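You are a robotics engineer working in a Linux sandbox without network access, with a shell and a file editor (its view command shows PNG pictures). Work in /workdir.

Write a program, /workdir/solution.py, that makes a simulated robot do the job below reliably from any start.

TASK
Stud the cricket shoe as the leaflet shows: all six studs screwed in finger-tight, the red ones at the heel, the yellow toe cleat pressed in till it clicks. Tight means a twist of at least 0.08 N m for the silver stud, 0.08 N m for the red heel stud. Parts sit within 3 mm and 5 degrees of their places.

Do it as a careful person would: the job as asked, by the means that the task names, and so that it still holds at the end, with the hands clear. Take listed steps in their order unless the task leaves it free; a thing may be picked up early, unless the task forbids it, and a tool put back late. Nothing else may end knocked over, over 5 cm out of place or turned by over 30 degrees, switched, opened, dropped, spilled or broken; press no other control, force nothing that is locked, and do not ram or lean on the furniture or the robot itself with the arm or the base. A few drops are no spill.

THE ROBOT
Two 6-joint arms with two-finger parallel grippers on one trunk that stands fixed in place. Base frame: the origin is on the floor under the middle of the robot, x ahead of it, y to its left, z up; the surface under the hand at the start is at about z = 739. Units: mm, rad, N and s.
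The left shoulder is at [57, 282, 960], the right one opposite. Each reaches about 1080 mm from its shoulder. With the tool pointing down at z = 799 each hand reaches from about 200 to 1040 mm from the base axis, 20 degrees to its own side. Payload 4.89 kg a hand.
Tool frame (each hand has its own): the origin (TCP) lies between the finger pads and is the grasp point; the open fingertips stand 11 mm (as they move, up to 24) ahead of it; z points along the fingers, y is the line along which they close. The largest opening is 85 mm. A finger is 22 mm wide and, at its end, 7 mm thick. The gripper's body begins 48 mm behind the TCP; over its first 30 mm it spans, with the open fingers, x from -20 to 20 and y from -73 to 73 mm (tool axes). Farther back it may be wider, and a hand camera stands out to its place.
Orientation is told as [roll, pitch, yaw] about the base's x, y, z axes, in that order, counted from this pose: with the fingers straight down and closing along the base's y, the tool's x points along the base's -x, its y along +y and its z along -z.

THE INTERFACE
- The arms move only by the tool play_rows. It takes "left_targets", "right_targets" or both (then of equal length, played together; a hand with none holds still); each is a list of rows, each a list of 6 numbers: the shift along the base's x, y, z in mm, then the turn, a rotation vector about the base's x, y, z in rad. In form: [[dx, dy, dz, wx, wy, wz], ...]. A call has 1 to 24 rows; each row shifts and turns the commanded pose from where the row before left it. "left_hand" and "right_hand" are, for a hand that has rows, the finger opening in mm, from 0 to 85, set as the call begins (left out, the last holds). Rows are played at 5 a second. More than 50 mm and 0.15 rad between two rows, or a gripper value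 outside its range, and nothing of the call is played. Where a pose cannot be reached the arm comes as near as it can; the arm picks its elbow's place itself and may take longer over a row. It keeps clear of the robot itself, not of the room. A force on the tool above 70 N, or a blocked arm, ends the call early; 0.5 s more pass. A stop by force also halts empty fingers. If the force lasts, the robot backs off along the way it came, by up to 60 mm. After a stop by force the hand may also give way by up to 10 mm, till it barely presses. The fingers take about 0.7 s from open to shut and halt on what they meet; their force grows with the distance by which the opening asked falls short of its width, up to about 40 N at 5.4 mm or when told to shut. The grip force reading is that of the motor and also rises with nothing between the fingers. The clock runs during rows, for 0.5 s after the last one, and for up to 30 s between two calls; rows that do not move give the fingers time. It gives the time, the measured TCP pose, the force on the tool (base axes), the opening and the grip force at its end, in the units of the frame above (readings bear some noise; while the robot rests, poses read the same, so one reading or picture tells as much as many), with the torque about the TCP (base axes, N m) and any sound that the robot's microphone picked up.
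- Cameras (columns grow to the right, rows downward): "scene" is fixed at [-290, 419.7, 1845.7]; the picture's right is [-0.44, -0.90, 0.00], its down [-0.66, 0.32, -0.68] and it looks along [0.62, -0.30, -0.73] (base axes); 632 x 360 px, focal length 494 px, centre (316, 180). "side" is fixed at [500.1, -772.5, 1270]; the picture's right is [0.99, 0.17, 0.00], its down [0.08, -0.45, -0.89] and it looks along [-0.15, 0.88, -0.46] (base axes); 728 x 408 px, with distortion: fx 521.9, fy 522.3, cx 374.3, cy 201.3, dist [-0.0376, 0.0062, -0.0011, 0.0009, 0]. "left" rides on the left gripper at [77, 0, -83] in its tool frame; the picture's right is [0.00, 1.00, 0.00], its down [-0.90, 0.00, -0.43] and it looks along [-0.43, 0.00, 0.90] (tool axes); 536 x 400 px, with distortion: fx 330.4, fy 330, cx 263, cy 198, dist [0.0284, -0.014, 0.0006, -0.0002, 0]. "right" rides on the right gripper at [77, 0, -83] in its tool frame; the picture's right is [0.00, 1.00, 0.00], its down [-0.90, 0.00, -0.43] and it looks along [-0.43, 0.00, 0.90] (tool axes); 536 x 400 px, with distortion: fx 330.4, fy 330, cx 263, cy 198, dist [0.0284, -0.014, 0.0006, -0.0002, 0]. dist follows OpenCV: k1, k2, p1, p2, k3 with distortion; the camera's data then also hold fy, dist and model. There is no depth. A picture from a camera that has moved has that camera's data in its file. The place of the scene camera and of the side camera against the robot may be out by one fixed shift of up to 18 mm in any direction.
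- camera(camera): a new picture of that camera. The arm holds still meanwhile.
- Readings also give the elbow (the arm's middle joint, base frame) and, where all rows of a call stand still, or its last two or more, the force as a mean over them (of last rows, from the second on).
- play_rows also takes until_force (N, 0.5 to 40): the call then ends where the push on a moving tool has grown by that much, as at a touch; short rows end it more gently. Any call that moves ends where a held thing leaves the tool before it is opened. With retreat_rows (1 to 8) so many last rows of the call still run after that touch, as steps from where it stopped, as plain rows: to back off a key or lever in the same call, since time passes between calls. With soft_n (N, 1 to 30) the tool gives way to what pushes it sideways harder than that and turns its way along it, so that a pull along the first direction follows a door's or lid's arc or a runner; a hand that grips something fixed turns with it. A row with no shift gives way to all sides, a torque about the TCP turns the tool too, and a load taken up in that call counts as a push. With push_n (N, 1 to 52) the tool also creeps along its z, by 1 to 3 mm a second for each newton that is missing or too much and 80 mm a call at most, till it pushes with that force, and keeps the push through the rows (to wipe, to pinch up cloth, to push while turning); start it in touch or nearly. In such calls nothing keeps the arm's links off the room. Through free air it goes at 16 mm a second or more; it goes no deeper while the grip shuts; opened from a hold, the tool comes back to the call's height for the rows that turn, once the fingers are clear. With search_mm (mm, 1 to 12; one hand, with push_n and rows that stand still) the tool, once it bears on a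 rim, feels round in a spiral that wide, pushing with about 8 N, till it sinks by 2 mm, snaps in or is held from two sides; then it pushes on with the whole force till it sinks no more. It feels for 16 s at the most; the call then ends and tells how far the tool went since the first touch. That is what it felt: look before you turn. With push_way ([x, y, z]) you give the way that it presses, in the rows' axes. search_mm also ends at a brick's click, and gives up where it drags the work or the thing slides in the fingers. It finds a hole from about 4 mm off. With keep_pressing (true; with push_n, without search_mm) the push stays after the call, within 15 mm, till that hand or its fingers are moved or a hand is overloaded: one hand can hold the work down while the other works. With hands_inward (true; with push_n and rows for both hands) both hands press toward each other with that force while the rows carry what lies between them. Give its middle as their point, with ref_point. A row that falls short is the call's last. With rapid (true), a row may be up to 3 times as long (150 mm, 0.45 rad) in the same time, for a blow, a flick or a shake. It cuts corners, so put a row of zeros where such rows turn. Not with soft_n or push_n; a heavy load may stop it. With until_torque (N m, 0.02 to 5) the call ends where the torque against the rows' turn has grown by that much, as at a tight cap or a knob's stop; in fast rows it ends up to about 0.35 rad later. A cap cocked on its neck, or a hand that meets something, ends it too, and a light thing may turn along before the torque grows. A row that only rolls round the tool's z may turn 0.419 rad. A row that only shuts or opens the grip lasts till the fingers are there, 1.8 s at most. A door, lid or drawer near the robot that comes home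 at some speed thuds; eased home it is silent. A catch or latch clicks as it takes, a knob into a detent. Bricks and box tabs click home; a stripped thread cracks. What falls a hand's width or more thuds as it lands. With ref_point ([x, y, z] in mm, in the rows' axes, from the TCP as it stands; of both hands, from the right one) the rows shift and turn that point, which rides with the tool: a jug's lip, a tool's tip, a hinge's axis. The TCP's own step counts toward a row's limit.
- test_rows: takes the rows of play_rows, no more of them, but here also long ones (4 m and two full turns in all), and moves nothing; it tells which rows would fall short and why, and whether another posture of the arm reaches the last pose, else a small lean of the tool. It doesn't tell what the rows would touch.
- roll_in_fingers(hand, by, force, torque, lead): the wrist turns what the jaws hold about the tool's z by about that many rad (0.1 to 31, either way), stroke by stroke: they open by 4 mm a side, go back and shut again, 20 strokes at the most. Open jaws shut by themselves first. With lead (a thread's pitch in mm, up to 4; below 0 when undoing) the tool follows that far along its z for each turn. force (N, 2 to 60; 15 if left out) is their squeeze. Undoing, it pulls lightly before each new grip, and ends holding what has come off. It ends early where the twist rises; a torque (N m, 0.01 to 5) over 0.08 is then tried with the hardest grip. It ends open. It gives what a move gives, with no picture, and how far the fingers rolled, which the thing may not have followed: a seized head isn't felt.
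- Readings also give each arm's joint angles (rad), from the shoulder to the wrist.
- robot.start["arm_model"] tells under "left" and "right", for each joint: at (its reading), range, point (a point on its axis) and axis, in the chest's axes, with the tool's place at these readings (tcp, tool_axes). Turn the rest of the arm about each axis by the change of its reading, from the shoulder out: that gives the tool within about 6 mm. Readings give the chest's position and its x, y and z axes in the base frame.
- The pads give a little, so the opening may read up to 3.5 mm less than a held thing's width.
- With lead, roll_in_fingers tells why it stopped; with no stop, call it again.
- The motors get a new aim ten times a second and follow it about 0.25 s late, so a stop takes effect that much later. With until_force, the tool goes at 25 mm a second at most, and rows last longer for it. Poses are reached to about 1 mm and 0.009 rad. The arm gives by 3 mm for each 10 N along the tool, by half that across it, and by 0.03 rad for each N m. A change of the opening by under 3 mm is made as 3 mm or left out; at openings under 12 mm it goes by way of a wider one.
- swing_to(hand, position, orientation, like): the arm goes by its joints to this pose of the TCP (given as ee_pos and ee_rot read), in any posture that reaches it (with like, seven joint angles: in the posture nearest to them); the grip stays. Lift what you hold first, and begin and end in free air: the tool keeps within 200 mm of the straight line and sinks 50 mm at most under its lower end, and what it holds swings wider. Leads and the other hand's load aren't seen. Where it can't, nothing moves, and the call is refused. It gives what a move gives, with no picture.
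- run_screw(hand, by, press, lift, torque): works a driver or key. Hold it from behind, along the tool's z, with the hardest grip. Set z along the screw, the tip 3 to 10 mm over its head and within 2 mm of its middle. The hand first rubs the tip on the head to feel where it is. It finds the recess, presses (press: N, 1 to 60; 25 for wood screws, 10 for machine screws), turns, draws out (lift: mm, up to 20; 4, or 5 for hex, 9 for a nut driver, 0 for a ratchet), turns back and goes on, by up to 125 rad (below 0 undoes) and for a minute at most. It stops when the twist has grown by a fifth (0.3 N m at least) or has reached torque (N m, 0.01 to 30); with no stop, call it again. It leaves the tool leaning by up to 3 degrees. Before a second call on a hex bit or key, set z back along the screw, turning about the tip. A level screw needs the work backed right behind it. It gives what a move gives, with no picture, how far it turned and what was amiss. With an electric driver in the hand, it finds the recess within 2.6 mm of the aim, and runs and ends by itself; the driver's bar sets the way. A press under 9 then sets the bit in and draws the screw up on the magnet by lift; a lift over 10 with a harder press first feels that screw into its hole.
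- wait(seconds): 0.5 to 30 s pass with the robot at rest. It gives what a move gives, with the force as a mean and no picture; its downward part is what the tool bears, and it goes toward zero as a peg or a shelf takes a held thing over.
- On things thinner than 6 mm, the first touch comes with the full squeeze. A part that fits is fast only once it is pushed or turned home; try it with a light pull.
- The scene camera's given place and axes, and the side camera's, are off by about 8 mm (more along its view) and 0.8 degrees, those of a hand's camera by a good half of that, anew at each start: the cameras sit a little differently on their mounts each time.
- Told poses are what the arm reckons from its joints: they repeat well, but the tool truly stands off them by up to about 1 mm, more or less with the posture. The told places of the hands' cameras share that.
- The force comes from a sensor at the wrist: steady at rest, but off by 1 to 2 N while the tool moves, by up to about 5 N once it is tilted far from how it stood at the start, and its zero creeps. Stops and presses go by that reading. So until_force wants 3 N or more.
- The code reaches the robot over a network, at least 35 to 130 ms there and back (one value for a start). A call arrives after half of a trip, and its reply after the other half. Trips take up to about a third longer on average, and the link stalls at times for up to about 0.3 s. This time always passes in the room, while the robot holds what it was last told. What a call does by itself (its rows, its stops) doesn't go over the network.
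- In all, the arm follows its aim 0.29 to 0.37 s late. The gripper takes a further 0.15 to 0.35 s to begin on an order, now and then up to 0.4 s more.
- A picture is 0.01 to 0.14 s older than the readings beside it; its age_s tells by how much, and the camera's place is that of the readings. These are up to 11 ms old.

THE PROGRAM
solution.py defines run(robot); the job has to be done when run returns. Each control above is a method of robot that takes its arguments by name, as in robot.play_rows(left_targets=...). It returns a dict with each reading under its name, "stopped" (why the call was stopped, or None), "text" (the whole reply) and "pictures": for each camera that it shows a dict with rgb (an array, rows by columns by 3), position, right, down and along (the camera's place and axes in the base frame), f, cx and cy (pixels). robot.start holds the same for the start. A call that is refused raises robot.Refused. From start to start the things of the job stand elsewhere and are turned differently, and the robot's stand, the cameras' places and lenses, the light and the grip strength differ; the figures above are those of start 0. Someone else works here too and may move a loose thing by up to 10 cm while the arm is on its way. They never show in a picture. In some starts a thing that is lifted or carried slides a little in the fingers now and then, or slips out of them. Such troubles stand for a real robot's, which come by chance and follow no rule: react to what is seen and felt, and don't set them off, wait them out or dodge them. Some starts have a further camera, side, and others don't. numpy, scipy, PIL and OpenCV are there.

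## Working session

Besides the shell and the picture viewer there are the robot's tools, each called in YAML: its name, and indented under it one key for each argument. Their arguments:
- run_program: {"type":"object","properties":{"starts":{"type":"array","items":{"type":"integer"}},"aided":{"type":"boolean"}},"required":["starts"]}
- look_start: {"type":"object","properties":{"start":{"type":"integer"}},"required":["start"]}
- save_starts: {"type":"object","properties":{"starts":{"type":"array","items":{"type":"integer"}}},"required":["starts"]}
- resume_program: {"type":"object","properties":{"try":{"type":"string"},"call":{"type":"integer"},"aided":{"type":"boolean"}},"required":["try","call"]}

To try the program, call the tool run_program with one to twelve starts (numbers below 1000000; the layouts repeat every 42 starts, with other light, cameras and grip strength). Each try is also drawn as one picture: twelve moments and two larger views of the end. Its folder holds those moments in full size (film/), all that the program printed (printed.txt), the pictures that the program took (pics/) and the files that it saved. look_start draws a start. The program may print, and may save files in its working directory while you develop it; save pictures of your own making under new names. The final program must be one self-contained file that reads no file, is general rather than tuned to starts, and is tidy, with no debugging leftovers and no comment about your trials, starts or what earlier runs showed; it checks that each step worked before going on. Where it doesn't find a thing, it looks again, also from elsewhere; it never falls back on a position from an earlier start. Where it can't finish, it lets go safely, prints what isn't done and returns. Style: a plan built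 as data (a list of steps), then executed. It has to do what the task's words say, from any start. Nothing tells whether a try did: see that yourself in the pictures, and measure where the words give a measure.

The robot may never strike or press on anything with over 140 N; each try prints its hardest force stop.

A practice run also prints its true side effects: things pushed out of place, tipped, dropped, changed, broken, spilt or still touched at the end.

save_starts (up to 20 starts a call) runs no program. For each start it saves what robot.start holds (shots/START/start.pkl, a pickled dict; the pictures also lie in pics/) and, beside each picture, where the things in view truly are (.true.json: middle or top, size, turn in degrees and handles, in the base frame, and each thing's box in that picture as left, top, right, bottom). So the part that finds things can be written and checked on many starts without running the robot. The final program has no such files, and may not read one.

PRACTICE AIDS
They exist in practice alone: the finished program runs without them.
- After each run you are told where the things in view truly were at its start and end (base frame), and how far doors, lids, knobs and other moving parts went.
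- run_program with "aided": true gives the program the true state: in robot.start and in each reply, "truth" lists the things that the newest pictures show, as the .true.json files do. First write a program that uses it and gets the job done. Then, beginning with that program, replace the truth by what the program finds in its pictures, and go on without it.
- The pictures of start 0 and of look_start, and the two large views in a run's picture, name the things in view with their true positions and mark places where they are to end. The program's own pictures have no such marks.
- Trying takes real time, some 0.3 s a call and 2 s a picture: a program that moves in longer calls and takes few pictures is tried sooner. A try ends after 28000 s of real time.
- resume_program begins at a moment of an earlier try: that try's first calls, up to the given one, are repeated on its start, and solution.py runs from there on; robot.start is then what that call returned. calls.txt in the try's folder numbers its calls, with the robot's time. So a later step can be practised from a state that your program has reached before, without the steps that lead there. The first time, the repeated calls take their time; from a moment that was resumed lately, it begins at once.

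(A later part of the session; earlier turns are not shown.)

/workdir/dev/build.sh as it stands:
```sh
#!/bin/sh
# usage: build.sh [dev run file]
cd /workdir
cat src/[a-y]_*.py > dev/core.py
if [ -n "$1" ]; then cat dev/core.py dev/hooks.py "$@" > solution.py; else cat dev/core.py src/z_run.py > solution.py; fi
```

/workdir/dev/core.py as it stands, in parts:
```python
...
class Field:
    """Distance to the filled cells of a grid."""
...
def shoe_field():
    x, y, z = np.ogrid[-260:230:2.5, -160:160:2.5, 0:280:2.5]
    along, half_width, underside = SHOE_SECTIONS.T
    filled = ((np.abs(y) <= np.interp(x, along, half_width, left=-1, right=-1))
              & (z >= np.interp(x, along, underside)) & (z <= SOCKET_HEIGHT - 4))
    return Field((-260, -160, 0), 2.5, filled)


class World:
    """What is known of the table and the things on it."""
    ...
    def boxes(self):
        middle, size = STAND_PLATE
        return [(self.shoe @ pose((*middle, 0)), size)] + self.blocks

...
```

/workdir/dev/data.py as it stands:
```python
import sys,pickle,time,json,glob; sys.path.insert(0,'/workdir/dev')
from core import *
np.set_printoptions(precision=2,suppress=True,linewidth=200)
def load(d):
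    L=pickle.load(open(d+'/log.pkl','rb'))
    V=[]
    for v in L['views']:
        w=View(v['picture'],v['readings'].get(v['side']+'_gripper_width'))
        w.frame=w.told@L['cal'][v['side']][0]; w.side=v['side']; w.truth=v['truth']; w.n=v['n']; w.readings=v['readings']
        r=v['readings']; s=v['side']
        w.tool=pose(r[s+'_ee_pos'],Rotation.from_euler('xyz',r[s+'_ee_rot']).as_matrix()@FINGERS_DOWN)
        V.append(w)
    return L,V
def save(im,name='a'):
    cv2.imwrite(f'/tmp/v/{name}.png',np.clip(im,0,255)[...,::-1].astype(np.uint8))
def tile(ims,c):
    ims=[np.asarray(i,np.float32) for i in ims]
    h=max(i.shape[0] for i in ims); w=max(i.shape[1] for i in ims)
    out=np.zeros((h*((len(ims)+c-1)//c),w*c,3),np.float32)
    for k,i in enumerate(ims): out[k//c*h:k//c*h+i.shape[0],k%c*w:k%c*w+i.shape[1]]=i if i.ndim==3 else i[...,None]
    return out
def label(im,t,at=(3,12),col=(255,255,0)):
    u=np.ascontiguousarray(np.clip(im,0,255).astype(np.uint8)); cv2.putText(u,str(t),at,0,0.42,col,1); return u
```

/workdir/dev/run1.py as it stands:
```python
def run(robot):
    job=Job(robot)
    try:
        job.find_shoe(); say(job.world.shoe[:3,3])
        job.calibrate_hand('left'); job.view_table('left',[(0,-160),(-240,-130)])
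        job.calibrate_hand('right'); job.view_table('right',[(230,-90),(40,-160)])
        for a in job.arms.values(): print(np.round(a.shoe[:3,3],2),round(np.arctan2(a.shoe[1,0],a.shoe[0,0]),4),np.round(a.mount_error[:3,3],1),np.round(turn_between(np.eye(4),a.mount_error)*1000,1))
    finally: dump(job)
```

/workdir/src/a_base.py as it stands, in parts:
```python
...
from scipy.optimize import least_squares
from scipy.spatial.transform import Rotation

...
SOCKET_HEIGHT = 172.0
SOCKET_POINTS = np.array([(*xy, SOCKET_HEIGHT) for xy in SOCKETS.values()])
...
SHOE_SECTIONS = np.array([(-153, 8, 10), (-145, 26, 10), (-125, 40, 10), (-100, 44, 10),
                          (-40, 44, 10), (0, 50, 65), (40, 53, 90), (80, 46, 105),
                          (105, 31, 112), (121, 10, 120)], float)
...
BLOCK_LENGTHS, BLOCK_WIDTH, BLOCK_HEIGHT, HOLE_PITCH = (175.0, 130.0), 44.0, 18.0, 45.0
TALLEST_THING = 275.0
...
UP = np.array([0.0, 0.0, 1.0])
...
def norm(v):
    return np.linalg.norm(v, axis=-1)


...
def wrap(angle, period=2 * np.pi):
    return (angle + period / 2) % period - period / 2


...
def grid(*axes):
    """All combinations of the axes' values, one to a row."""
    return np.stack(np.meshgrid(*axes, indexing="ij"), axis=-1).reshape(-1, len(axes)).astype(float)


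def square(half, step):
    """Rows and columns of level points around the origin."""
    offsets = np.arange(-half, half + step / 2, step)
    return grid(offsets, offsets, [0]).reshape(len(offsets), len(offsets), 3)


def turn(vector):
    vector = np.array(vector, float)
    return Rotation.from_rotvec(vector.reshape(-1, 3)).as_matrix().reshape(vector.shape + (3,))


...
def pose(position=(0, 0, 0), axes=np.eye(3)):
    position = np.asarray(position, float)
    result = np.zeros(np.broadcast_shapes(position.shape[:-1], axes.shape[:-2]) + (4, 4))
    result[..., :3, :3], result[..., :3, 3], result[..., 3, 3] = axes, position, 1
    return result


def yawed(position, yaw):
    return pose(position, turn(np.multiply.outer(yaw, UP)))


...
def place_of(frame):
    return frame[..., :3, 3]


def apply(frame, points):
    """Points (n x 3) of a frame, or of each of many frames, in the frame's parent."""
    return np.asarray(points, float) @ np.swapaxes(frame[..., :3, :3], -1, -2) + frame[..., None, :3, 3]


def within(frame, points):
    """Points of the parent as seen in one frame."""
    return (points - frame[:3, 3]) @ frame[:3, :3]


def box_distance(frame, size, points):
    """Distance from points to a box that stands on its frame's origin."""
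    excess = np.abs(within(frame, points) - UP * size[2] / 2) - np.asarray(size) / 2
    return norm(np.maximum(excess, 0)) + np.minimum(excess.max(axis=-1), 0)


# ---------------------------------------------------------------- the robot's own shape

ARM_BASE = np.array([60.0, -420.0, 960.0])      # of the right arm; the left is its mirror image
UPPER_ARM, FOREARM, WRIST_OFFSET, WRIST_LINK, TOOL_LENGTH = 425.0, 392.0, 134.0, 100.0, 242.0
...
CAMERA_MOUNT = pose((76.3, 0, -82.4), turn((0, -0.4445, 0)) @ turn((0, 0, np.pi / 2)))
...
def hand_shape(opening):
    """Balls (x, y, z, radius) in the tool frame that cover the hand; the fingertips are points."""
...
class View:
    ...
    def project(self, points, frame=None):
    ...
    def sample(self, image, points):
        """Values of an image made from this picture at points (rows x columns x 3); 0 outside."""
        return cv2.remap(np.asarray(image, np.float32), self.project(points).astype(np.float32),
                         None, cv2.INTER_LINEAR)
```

View /tmp/v/a.png

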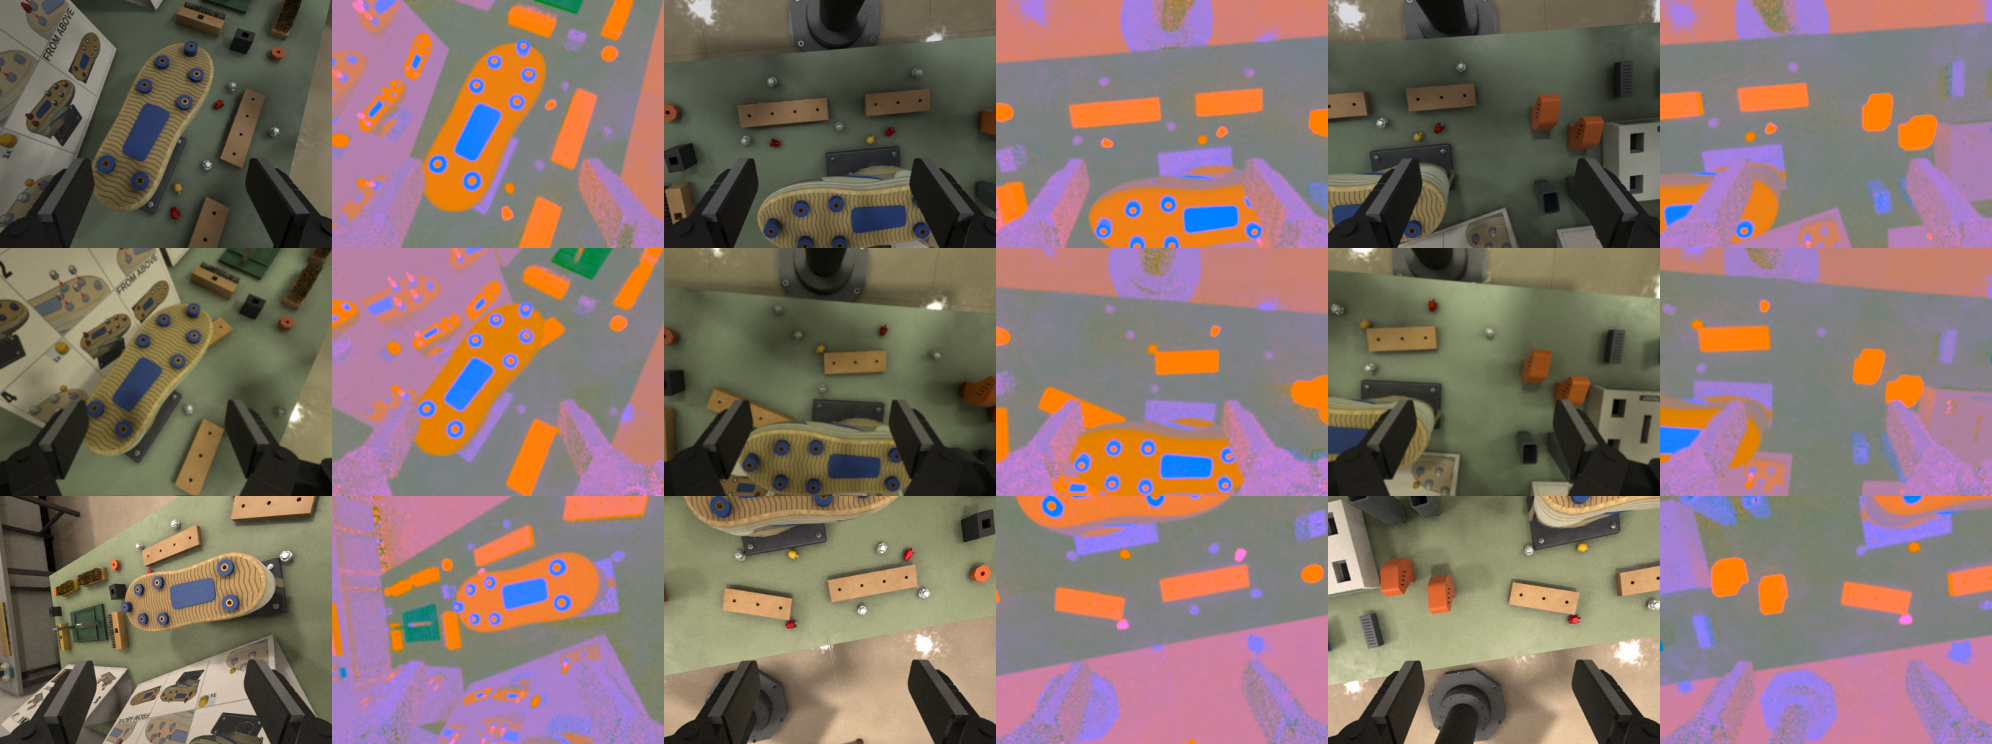

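```bash
cd /workdir && cat > dev/t_col.py <<'E'
from data import *
def chroma(rgb,s=1.0):
    l=np.log(cv2.GaussianBlur(rgb,(0,0),s)+4)
    return np.dstack([l[...,0]-l[...,1],l[...,2]-l[...,1],l[...,1]])
for s in (0,3,5,7,11,13,15,17,20,25,31,35):
    L,V=load(f'runs/009_start{s}')
    shoe=L['cal']['left'][1]
    pts=apply(shoe,grid(np.arange(-280,280,4),np.arange(-250,-60,4),[0]))[None]
    for side,ks in (('left',(5,6)),('right',(11,12))):
        res={}
        for k in ks:
            v=V[k]; c=chroma(v.rgb); ok=v.sample(np.ones(c.shape[:2]),pts)[0]>0.99
            x=v.sample(c,pts)[0][ok]; m=np.median(x,0)
            for _ in range(3): n=norm(x[:,:2]-m[:2])<.06; m=x[n].mean(0)
            T=[(t['name'].split()[0] if 'block' not in t['name'] else 'wood',np.array(t['centre'])+((12,0,9) if 'block' in t['name'] else 0)) for t in v.truth]+[('plate',apply(shoe,[(-63,-47,11)])[0])]
            for n,p in T:
                q=v.sample(c,p[None,None])[0,0]
                if q[2]>0: res.setdefault(n,[]).append(q-m)
        print(s,side[0],' '.join('%s %s'%(n[:3],(np.median(res[n],0)*100).astype(int)) for n in('silver','red','yellow','wood','orange','plate') if n in res))
E
python dev/t_col.py
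```

```text
0 l sil [ 8 15 46] red [ 186  -30 -182] yel [ 28 -72  44] woo [ 32 -15   0] ora [ 76 -44 -64] pla [  6  20 -36]
0 r sil [ 9 16 52] red [ 203  -46 -194] yel [ 31 -81  33] woo [ 33 -16  24] ora [ 70  -8 -70] pla [12  2 -5]
3 l sil [14 14  3] red [ 172  -99 -172] yel [  30 -117    0] woo [ 35 -34   0] ora [  80 -143  -75] pla [ 12  19 -87]
3 r sil [ 10   8 -28] red [ 149   12 -154] yel [ 30 -77 -15] woo [ 32 -17  -9] ora [  72  -24 -106] pla [  9  17 -76]
5 l sil [10 23 27] red [ 164  -52 -121] yel [  30 -105   16] woo [ 32 -15 -41] ora [  83 -119  -68] pla [  10   25 -101]
5 r sil [13 28 33] red [ 172 -129 -132] yel [  29 -121   20] woo [ 32 -20  -8] ora [ 79 -60 -72] pla [ 11  27 -82]
7 l sil [10 20 16] red [ 158   24 -147] yel [ 31 -58   1] woo [ 30 -17   9] ora [ 83 -45 -53] pla [  7  21 -91]
7 r sil [11 21 31] red [ 151  -30 -121] yel [ 29 -74  12] woo [ 29 -28  10] ora [ 75 -36 -84] pla [  9  21 -76]
11 l sil [11 16 22] red [ 181  -28 -137] yel [  32 -124   19] woo [ 35 -16   2] ora [  79 -106  -80] pla [  8  19 -50]
11 r sil [10 15 20] red [ 195    1 -138] yel [  34 -122    1] woo [ 35 -14  15] ora [  80  -22 -107] pla [ 14   6 -13]
13 l sil [ 6 13 13] red [ 151  -89 -133] yel [ 28 -83  -2] woo [ 29 -24   0] ora [ 69 -75 -73] pla [  5  17 -60]
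13 r sil [ 7 14  7] red [ 173  -85 -186] yel [  29 -105  -10] woo [ 33 -37   2] ora [  87  -39 -127] pla [ 11  -5 -21]
15 l sil [ 8 23  8] red [ 144    4 -125] yel [ 24 -70   8] woo [ 28 -17 -26] ora [ 85 -58 -89] pla [  4  24 -87]
15 r sil [ 8 21  6] red [ 136  -14 -125] yel [ 22 -73   6] woo [ 26 -20 -12] ora [ 63  -6 -73] pla [  8  14 -76]
17 l sil [ 7 17  6] red [ 164    1 -149] yel [ 26 -76   7] woo [ 27 -12   6] ora [ 74 -84 -81] pla [  3  22 -95]
17 r sil [ 7 19  8] red [ 178  -13 -193] yel [  28 -111  -16] woo [ 29 -15   0] ora [ 70 -46 -99] pla [  5  24 -82]
20 l sil [ 5 13 18] red [ 182  -25 -153] yel [  30 -122   14] woo [ 26 -29  -3] ora [ 88 -81 -64] pla [  3  13 -91]
20 r sil [ 6 15 43] red [ 187  -26 -184] yel [  30 -117    8] woo [ 29 -30  -8] ora [  73  -17 -135] pla [  5  14 -86]
25 l sil [ 2 24 35] red [ 150   37 -102] yel [ 26 -92  18] woo [ 27 -10   5] ora [ 74 -40 -65] pla [  5  23 -69]
25 r sil [ 6 22 41] red [ 163   46 -133] yel [  31 -108   -7] woo [ 27 -10   9] ora [  89   -5 -190] pla [  5  24 -65]
31 l sil [ 5 18 28] red [ 148  -35 -157] yel [  24 -112    0] woo [ 26 -18  13] ora [ 77 -46 -40] pla [  5  20 -94]
31 r sil [ 7 25 32] red [ 158  -36 -166] yel [  27 -160    4] woo [ 31 -25   9] ora [  91  -43 -105] pla [  5  25 -73]
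35 l sil [13 15  7] red [ 183   -6 -186] yel [ 32 -92   9] woo [ 35 -28  -2] ora [  86 -124  -66] pla [ 12  18 -94]
35 r sil [11 17 34] red [ 168  -10 -198] yel [ 29 -73  10] woo [ 31 -26   0] ora [  92  -27 -142] pla [ 10  14 -82]
```

```bash
cd /workdir && cat > dev/t_col2.py <<'E'
from data import *
ims=[]
for s in (0,3,13,25,31,20):
    L,V=load(f'runs/009_start{s}')
    shoe=L['cal']['left'][1]
    pts=apply(shoe,grid(np.arange(-280,280,1.5),np.arange(-250,-40,1.5),[0])).reshape(374,-1,3)
    for ks in (range(1,7),range(7,13)):
        X=np.concatenate([V[k].sample(cv2.GaussianBlur(V[k].rgb,(0,0),.7),pts).reshape(-1,3) for k in ks])
        X=X[np.random.permutation(len(X))]
        im=np.full((330,260,3),255.,np.float32)
        im[np.clip(110-(X[:,0]-X[:,1]),0,329).astype(int),X[:,1].astype(int)]=X
        im[np.clip(200-(X[:,2]-X[:,1]),170,329).astype(int),X[:,1].astype(int)]=X
        im[110,::4]=0; im[200,::4]=0
        ims.append(label(im,s))
save(tile(ims,6))
E
python dev/t_col2.py
```

```text
(no output)
```

View /tmp/v/a.png

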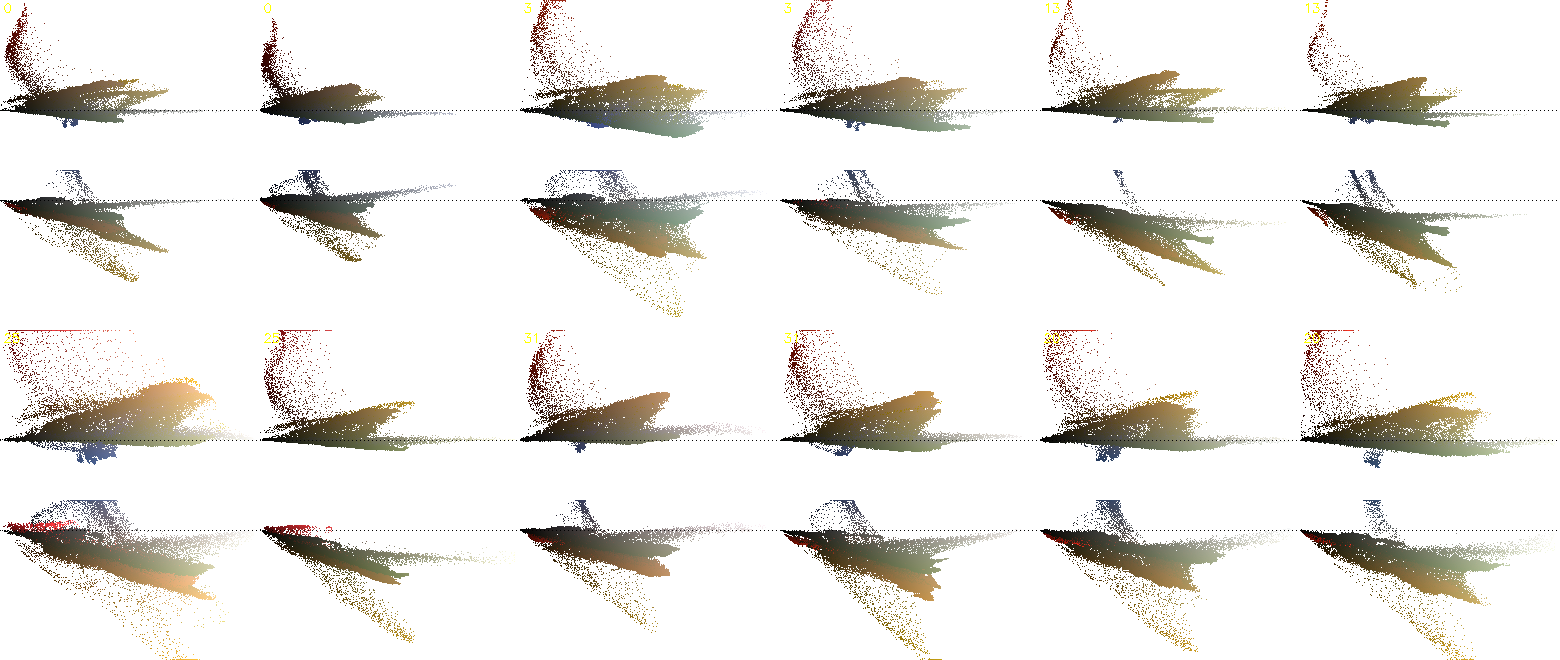

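```bash
cd /workdir && cat > src/d_survey.py <<'E'


# ---------------------------------------------------------------- surveying the table

def ramp(value, none, full):
    return np.clip((value - none) / (full - none), 0, 1)


def chroma(view):
    """Per pixel: log red over green, log green, log blue over green."""
    logs = np.log(cv2.GaussianBlur(view.rgb, (0, 0), 0.8) + 5)
    return logs - logs[..., 1:2] * np.float32((1, 0, 1))


def table_chroma(views, shoe):
    """The commonest colour on the table in front of the shoe."""
    points = apply(shoe, grid(range(-280, 280, 8), range(-250, -70, 8), [0]))[None]
    seen = np.vstack([view.sample(chroma(view), points)[0] for view in views])
    seen = seen[seen[:, 1] > 3.4]
    alike = norm(seen[::40, None, ::2] - seen[:, ::2]) < 0.05
    return seen[alike[alike.sum(axis=1).argmax()]].mean(axis=0)


def blot(mask, pixels):
    cv2.fillConvexPoly(mask, cv2.convexHull(np.rint(pixels).astype(np.int32)), 0)


def interpret(view, table, shoe):
    """Sorts a view's pixels by what they show, and marks those that hand and shoe leave clear."""
    red, light, blue = np.moveaxis(chroma(view) - np.float32(table), 2, 0)
    view.shows = {
        "table": ramp(np.hypot(red * 1.3, blue), 0.09, 0.06) * ramp(light, -1.3, -1.1),
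        "wood": ramp(red, 0.1, 0.22) * ramp(red, 0.75, 0.55) * ramp(blue + red, -0.35, -0.15),
        "red": ramp(red, 0.55, 1.1),
        "deep red": ramp(red, 1.05, 1.3),
        "yellow": ramp(red, 0.05, 0.15) * ramp(red, 0.6, 0.5) * ramp(blue + red, -0.12, -0.36),
        "silver": ramp(blue, 0.03, 0.1) * ramp(abs(red - 0.06), 0.18, 0.12) * ramp(light, -0.6, -0.3),
    }
    clear = np.ones(light.shape, np.uint8)
    ends = np.vstack([np.eye(3), -np.eye(3)])
    for sign in (1, -1):
        finger = hand_shape(view.opening)
        finger = finger[(sign * finger[:, 1] > 0) & (finger[:, 2] > -60)]
        outline = (finger[:, None, :3] + finger[:, None, 3:] * ends * (1, 0.4, 1)).reshape(-1, 3)
        blot(clear, view.project(apply(view.told @ np.linalg.inv(CAMERA_MOUNT), outline)))
    for pair in zip(SHOE_SECTIONS, SHOE_SECTIONS[1:]):
        corners = apply(shoe, [(x, y, z) for x, half, under in pair for y in (-half, half) for z in (under, SOCKET_HEIGHT)])
        if np.any(within(view.frame, corners)[:, 2] > 20):
            blot(clear, view.project(corners))
    view.clear = cv2.erode(clear, np.ones((7, 7), np.uint8), borderValue=0).astype(np.float32)
    return view


def vote(views, colour, points, blur=0):
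    """The share of the views with a clear sight that show a colour at the points."""
    clear = np.array([view.sample(view.clear, points) for view in views])
    shown = np.array([view.sample(view.shows[colour], points) for view in views])
    return ndimage.gaussian_filter((shown * clear).sum(axis=0) / (clear.sum(axis=0) + 0.1), blur)


def table_points(shoe, step, height):
    xs, ys = np.arange(-440, 440, step), np.arange(-330, 260, step)
    return apply(shoe, grid(xs, ys, [height])).reshape(len(xs), len(ys), 3)


def fit_block(views, frame, size):
    """Moves a block's frame till its top matches the views. Gives the frame and its share of wood."""
    points = place_of(frame) + UP * size[2] + square(size[0] / 2 + 25, 1.5)
    wood = np.array([view.sample(view.shows["wood"], points) for view in views])
    telling = np.array([view.sample(view.clear * (1 - np.maximum(view.shows["red"], view.shows["yellow"])), points)
                        for view in views]) > 0.9
    points, wood = points[telling.any(axis=0)], np.where(telling, wood, 1).min(axis=0)[telling.any(axis=0)]

    def cover(x):
        return ramp(box_distance(frame @ yawed((x[0], x[1], 0), x[2]), (*size[:2], 100), points), 2.5, -2.5)

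    x = least_squares(lambda x: np.r_[cover(x) - wood, x * (0.1, 0.1, 5)], np.zeros(3), x_scale=(1, 1, 0.02), max_nfev=25).x
    return frame @ yawed((x[0], x[1], 0), x[2]), (cover(x) @ wood + 50) / (cover(x).sum() + 50)


def find_blocks(views, shoe):
    step = 2.0
    points = table_points(shoe, step, BLOCK_HEIGHT)
    wood = np.float32(ramp(vote(views, "wood", points), 0.5, 0.9))
    best = []
    for length, yaw in product(BLOCK_LENGTHS, np.arange(0, np.pi, np.pi / 45)):
        size = (length, BLOCK_WIDTH, BLOCK_HEIGHT)
        distance = box_distance(yawed((0, 0, -50), yaw), (*size[:2], 100), square(100, step))
        inside, around = distance < -1, (distance > 2) & (distance < 9)
        match = cv2.filter2D(wood, -1, inside / inside.sum() - 0.5 * around / around.sum(), borderType=cv2.BORDER_CONSTANT)
        middle = points[np.unravel_index(match.argmax(), match.shape)] - UP * BLOCK_HEIGHT
        best.append((match.max(), pose(middle, shoe[:3, :3] @ turn(yaw * UP)), size))
    blocks = []
    for match, frame, size in sorted(best, key=lambda entry: -entry[0]):
        if match > 0.7 and all(size != known and box_distance(other, known, place_of(frame)) > 10 for other, known in blocks):
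            blocks.append((fit_block(views, frame, size)[0], size))
    return blocks


def map_clutter(views, world):
    """Space that other things may fill: it rests on the table, and no view sees the table through it."""
    step, corner = 8.0, np.array([-600.0, -440.0, 4.0])
    cells = corner + step * grid(range(151), range(110), [0]).reshape(151, 110, 3)
    bare = [cv2.erode(view.shows["table"], np.ones((2, 2))) * view.clear for view in views]

    def see_through(points):
        points = np.resize(apply(world.shoe, points), (len(points) // 1000 + 1, 1000, 3))
        return np.any([view.sample(mask, points) > 0.8 for view, mask in zip(views, bare)], axis=0).ravel()

    filled = ~see_through(cells.reshape(-1, 3))[:cells[..., 0].size].reshape(cells.shape[:2])
    top = ndimage.binary_opening(~filled, np.ones((3, 3)))
    edge = cells[np.arange(len(cells)), top.argmax(axis=1)][top.any(axis=1) & (abs(cells[:, 0, 0]) < 330)]
    slope, offset = theilslopes(edge[:, 1], edge[:, 0], method="joint")[:2]
    filled &= cells[..., 1] > offset + slope * cells[..., 0] + step
    filled &= world.shoe_field(cells + UP * (SOCKET_HEIGHT - 20)) > 20
    for frame, size in world.boxes():
        filled &= box_distance(frame, size, apply(world.shoe, cells)) > 10
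    filled = ndimage.binary_opening(filled, np.ones((2, 2)))
    labels, _ = ndimage.label(filled)
    filled &= np.bincount(labels.ravel())[labels] > 12
    layers = [filled]
    while len(layers) * step < TALLEST_THING:
        layer = ndimage.binary_dilation(layers[-1], np.ones((3, 3)))
        layer[layer] = ~see_through(cells[layer] + UP * len(layers) * step)[:layer.sum()]
        layer &= cells[..., 1] > offset + slope * cells[..., 0] + step
        layer &= world.shoe_field(cells + UP * (SOCKET_HEIGHT - 20)) > 20
        layers.append(layer)
    return Field(corner, step, np.dstack(layers)), (slope, offset)
E
sed -i 's/^from scipy.spatial.transform import Rotation/from scipy.spatial.transform import Rotation\nfrom scipy.stats import theilslopes/' src/a_base.py
dev/build.sh dev/run1.py
cat >> dev/data.py <<'E'
def surveyed(d,clutter=True):
    L,V=load(d); w=World(); w.shoe=L['cal']['right'][1]
    for side in('left','right'):
        vs=[v for v in V[:13] if v.side==side]; t=table_chroma(vs,w.shoe)
        for v in V:
            if v.side==side: interpret(v,t,w.shoe); v.table=t
    w.blocks=find_blocks(V[:13],w.shoe)
    if clutter: w.clutter,w.edge=map_clutter(V[:13],w)
    return L,V,w
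E
cat > dev/t_sur.py <<'E'
from data import *
ims=[]
for d in sys.argv[1:]:
    t=time.time(); L,V,w=surveyed(d)
    tr={x['name']:x for v in V for x in v.truth}
    print(d,round(time.time()-t,1),np.round(w.edge,2),[(np.round(f[:2,3]-tr['long stud block' if s[0]>150 else 'short stud block']['centre'][:2],1).tolist(),round(wrap(np.degrees(np.arctan2(f[1,0],f[0,0]))-tr['long stud block' if s[0]>150 else 'short stud block']['yaw'],180),1)) for f,s in w.blocks])
    F=w.clutter.table==0; H=(F*(np.arange(F.shape[2])+1)*8).max(2)
    im=cv2.applyColorMap((H*255/280).astype(np.uint8),cv2.COLORMAP_TURBO)[...,::-1].copy(); im[H==0]=0
    im=cv2.resize(im.transpose(1,0,2)[::-1],None,fx=3,fy=3,interpolation=0)
    def px(p): q=(p-w.clutter.corner)/8; return int(q[0]*3+1),int((109-q[1])*3+1)
    for s in SOCKET_POINTS: cv2.circle(im,px(s),3,(255,255,255),1)
    for x in L['truth0'][:7]: cv2.circle(im,px(within(w.shoe,np.array(x['centre']))),2,(255,0,255),-1)
    for x in tr.values():
        if x['size'][0]>25:
            c=within(w.shoe,apply(yawed(x['centre'],np.radians(x['yaw'])),np.array([(-1,-1,0),(1,-1,0),(1,1,0),(-1,1,0)])*np.array(x['size'])/2))
            cv2.polylines(im,[np.array([px(p) for p in c])],True,(255,255,255),1); cv2.putText(im,str(int(x['size'][2])),px(c.mean(0)),0,.3,(255,255,255))
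    ims.append(label(im,d[-7:]))
save(tile(ims,4))
E
python dev/t_sur.py runs/009_*
```

```text
runs/009_start0 1.2 [   0. -256.] [([1.0, 0.2], np.float64(-0.5)), ([0.8, 0.6], np.float64(-0.2))]
runs/009_start11 1.2 [   0. -256.] [([1.6, -0.1], np.float64(-0.0)), ([1.1, 0.4], np.float64(-0.0))]
runs/009_start13 1.2 [   0. -256.] [([1.2, 1.0], np.float64(-0.1)), ([1.2, 0.4], np.float64(-0.5))]
runs/009_start15 1.1 [   0. -256.] [([1.2, 0.2], np.float64(0.3)), ([0.7, -0.4], np.float64(-0.5))]
runs/009_start17 1.2 [   0. -256.] [([1.5, -0.2], np.float64(0.4)), ([0.2, 0.7], np.float64(-0.0))]
runs/009_start20 1.1 [   0. -256.] [([1.2, -0.5], np.float64(-0.1)), ([1.2, 0.4], np.float64(-0.4))]
runs/009_start25 1.2 [   0. -256.] [([0.4, 2.1], np.float64(0.1)), ([0.7, 1.1], np.float64(-0.2))]
runs/009_start3 1.1 [   0. -256.] [([2.0, -0.5], np.float64(-0.3)), ([1.0, 1.6], np.float64(0.0))]
runs/009_start31 1.3 [   0. -256.] [([2.5, -1.5], np.float64(0.8)), ([3.0, 0.8], np.float64(0.7))]
runs/009_start35 1.1 [   0. -256.] [([0.5, -0.0], np.float64(-0.1)), ([0.6, 0.1], np.float64(-0.1))]
runs/009_start5 1.1 [   0. -256.] [([0.9, 0.2], np.float64(0.0)), ([0.7, -0.5], np.float64(0.2))]
runs/009_start7 1.1 [   0. -256.] [([0.8, 1.0], np.float64(-0.2)), ([1.7, -0.5], np.float64(-0.2))]
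```

View /tmp/v/a.png

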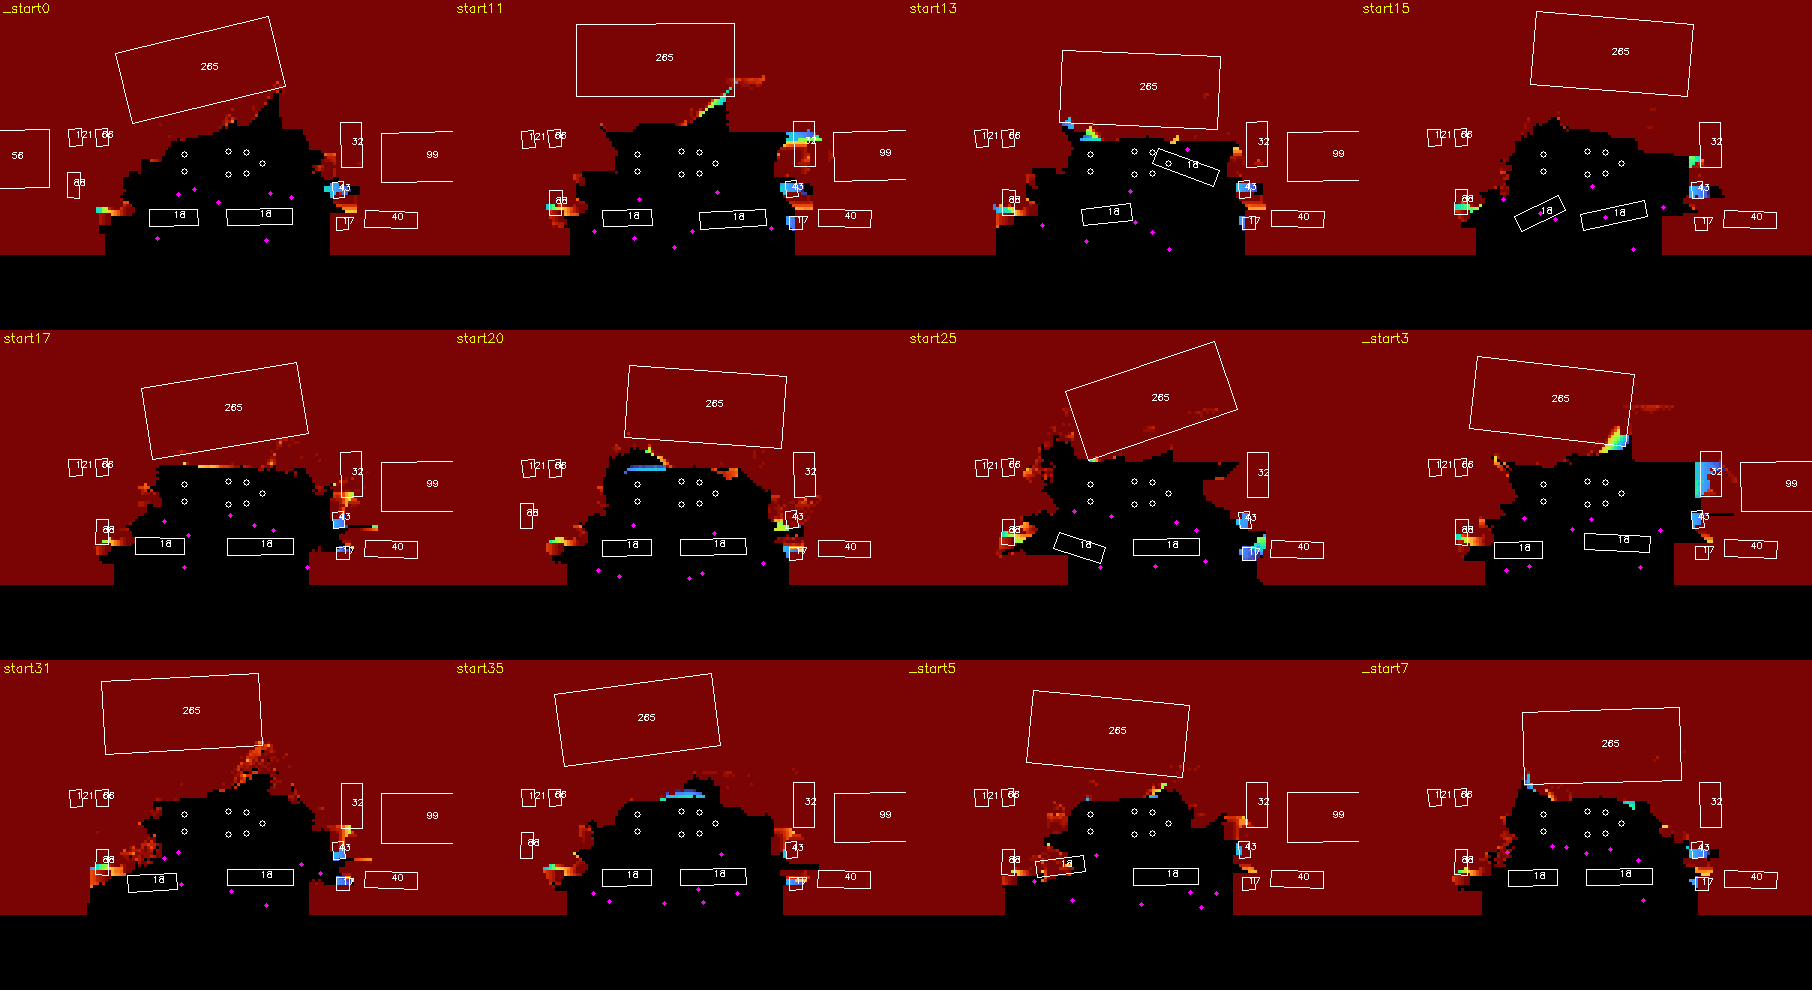

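```bash
cd /workdir && python - <<'E'
s=open('src/d_survey.py').read()
a=s.index("def fit_block"); b=s.index("def find_blocks")
s=s[:a]+'''def fit_block(views, frame, size):
    """Moves a block's frame till its outline matches the views. Also gives its share of wood."""
    ground = place_of(frame) + square(size[0] / 2 + 30, 2.0)
    wood, lines = [], []
    for view in views:
        climb = place_of(view.frame) - ground
        line = ground + np.multiply.outer(np.linspace(0, size[2], 4), climb / climb[..., 2:])
        telling = view.sample(view.clear * (1 - np.maximum(view.shows["red"], view.shows["yellow"])), ground) > 0.9
        telling &= outline_distance(frame, size, line).min(axis=0) < 14
        wood.append(view.sample(view.shows["wood"], ground)[telling])
        lines.append(line[:, telling])
    wood, lines = np.concatenate(wood), np.concatenate(lines, axis=1)

    def cover(x):
        return ramp(outline_distance(frame @ yawed((x[0], x[1], 0), x[2]), size, lines).min(axis=0), 2.5, -2.5)

    x = least_squares(lambda x: np.r_[cover(x) - wood, x * (0.5, 0.5, 20)], np.zeros(3),
                      x_scale=(3, 3, 0.05), max_nfev=15, ftol=1e-4).x
    return frame @ yawed((x[0], x[1], 0), x[2]), (cover(x) @ wood + 50) / (cover(x).sum() + 50)


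'''+s[b:]
s=s.replace("distance = box_distance(yawed((0, 0, -50), yaw), (*size[:2], 100), square(100, step))","distance = outline_distance(yawed((0, 0, 0), yaw), size, square(100, step))")
s=s.replace("layer = ndimage.binary_dilation(layers[-1], np.ones((3, 3)))","layer = ndimage.binary_dilation(layers[-1]) & spread")
s=s.replace("    layers = [filled]\n","    layers, spread = [filled], ndimage.binary_dilation(filled, iterations=2)\n")
open('src/d_survey.py','w').write(s)
s=open('src/a_base.py').read()
s=s.replace('''

# ---------------------------------------------------------------- the robot's own''','''

def outline_distance(frame, size, points):
    """The same as seen from above."""
    excess = np.abs(within(frame, points)[..., :2]) - np.asarray(size[:2]) / 2
    return norm(np.maximum(excess, 0)) + np.minimum(excess.max(axis=-1), 0)


# ---------------------------------------------------------------- the robot's own''')
open('src/a_base.py','w').write(s)
E
dev/build.sh dev/run1.py; python dev/t_sur.py runs/009_* | sed 's/np.float64//g'
```

```text
runs/009_start0 1.6 [   0. -256.] [([-0.2, 0.5], (-0.3)), ([-0.1, 0.5], (-0.3))]
runs/009_start11 1.6 [   0. -256.] [([1.0, -0.0], (-0.0)), ([0.1, 0.2], (-0.1))]
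runs/009_start13 1.6 [   0. -256.] [([0.6, 0.9], (0.0)), ([1.3, -0.6], (-0.1))]
runs/009_start15 1.6 [   0. -256.] [([0.6, -0.2], (0.4)), ([0.6, -0.2], (-0.4))]
runs/009_start17 1.5 [   0. -256.] [([1.0, 0.6], (0.7)), ([-0.3, 0.7], (0.1))]
runs/009_start20 1.5 [   0. -256.] [([0.9, 0.3], (-0.1)), ([0.9, 0.0], (-0.3))]
runs/009_start25 1.6 [   0. -256.] [([0.4, 1.4], (-0.0)), ([-0.2, 0.9], (-0.5))]
runs/009_start3 1.5 [   0. -256.] [([1.1, 0.6], (-0.4)), ([0.1, 1.5], (-0.1))]
runs/009_start31 1.6 [   0. -256.] [([1.8, -0.2], (0.7)), ([2.4, 0.3], (0.6))]
runs/009_start35 1.4 [   0. -256.] [([-0.1, 0.6], (-0.1)), ([0.5, 0.3], (-0.1))]
runs/009_start5 1.5 [   0. -256.] [([0.5, 0.0], (0.1)), ([0.9, 0.3], (0.5))]
runs/009_start7 1.4 [   0. -256.] [([0.1, 0.7], (-0.2)), ([1.0, 0.3], (-0.2))]
```

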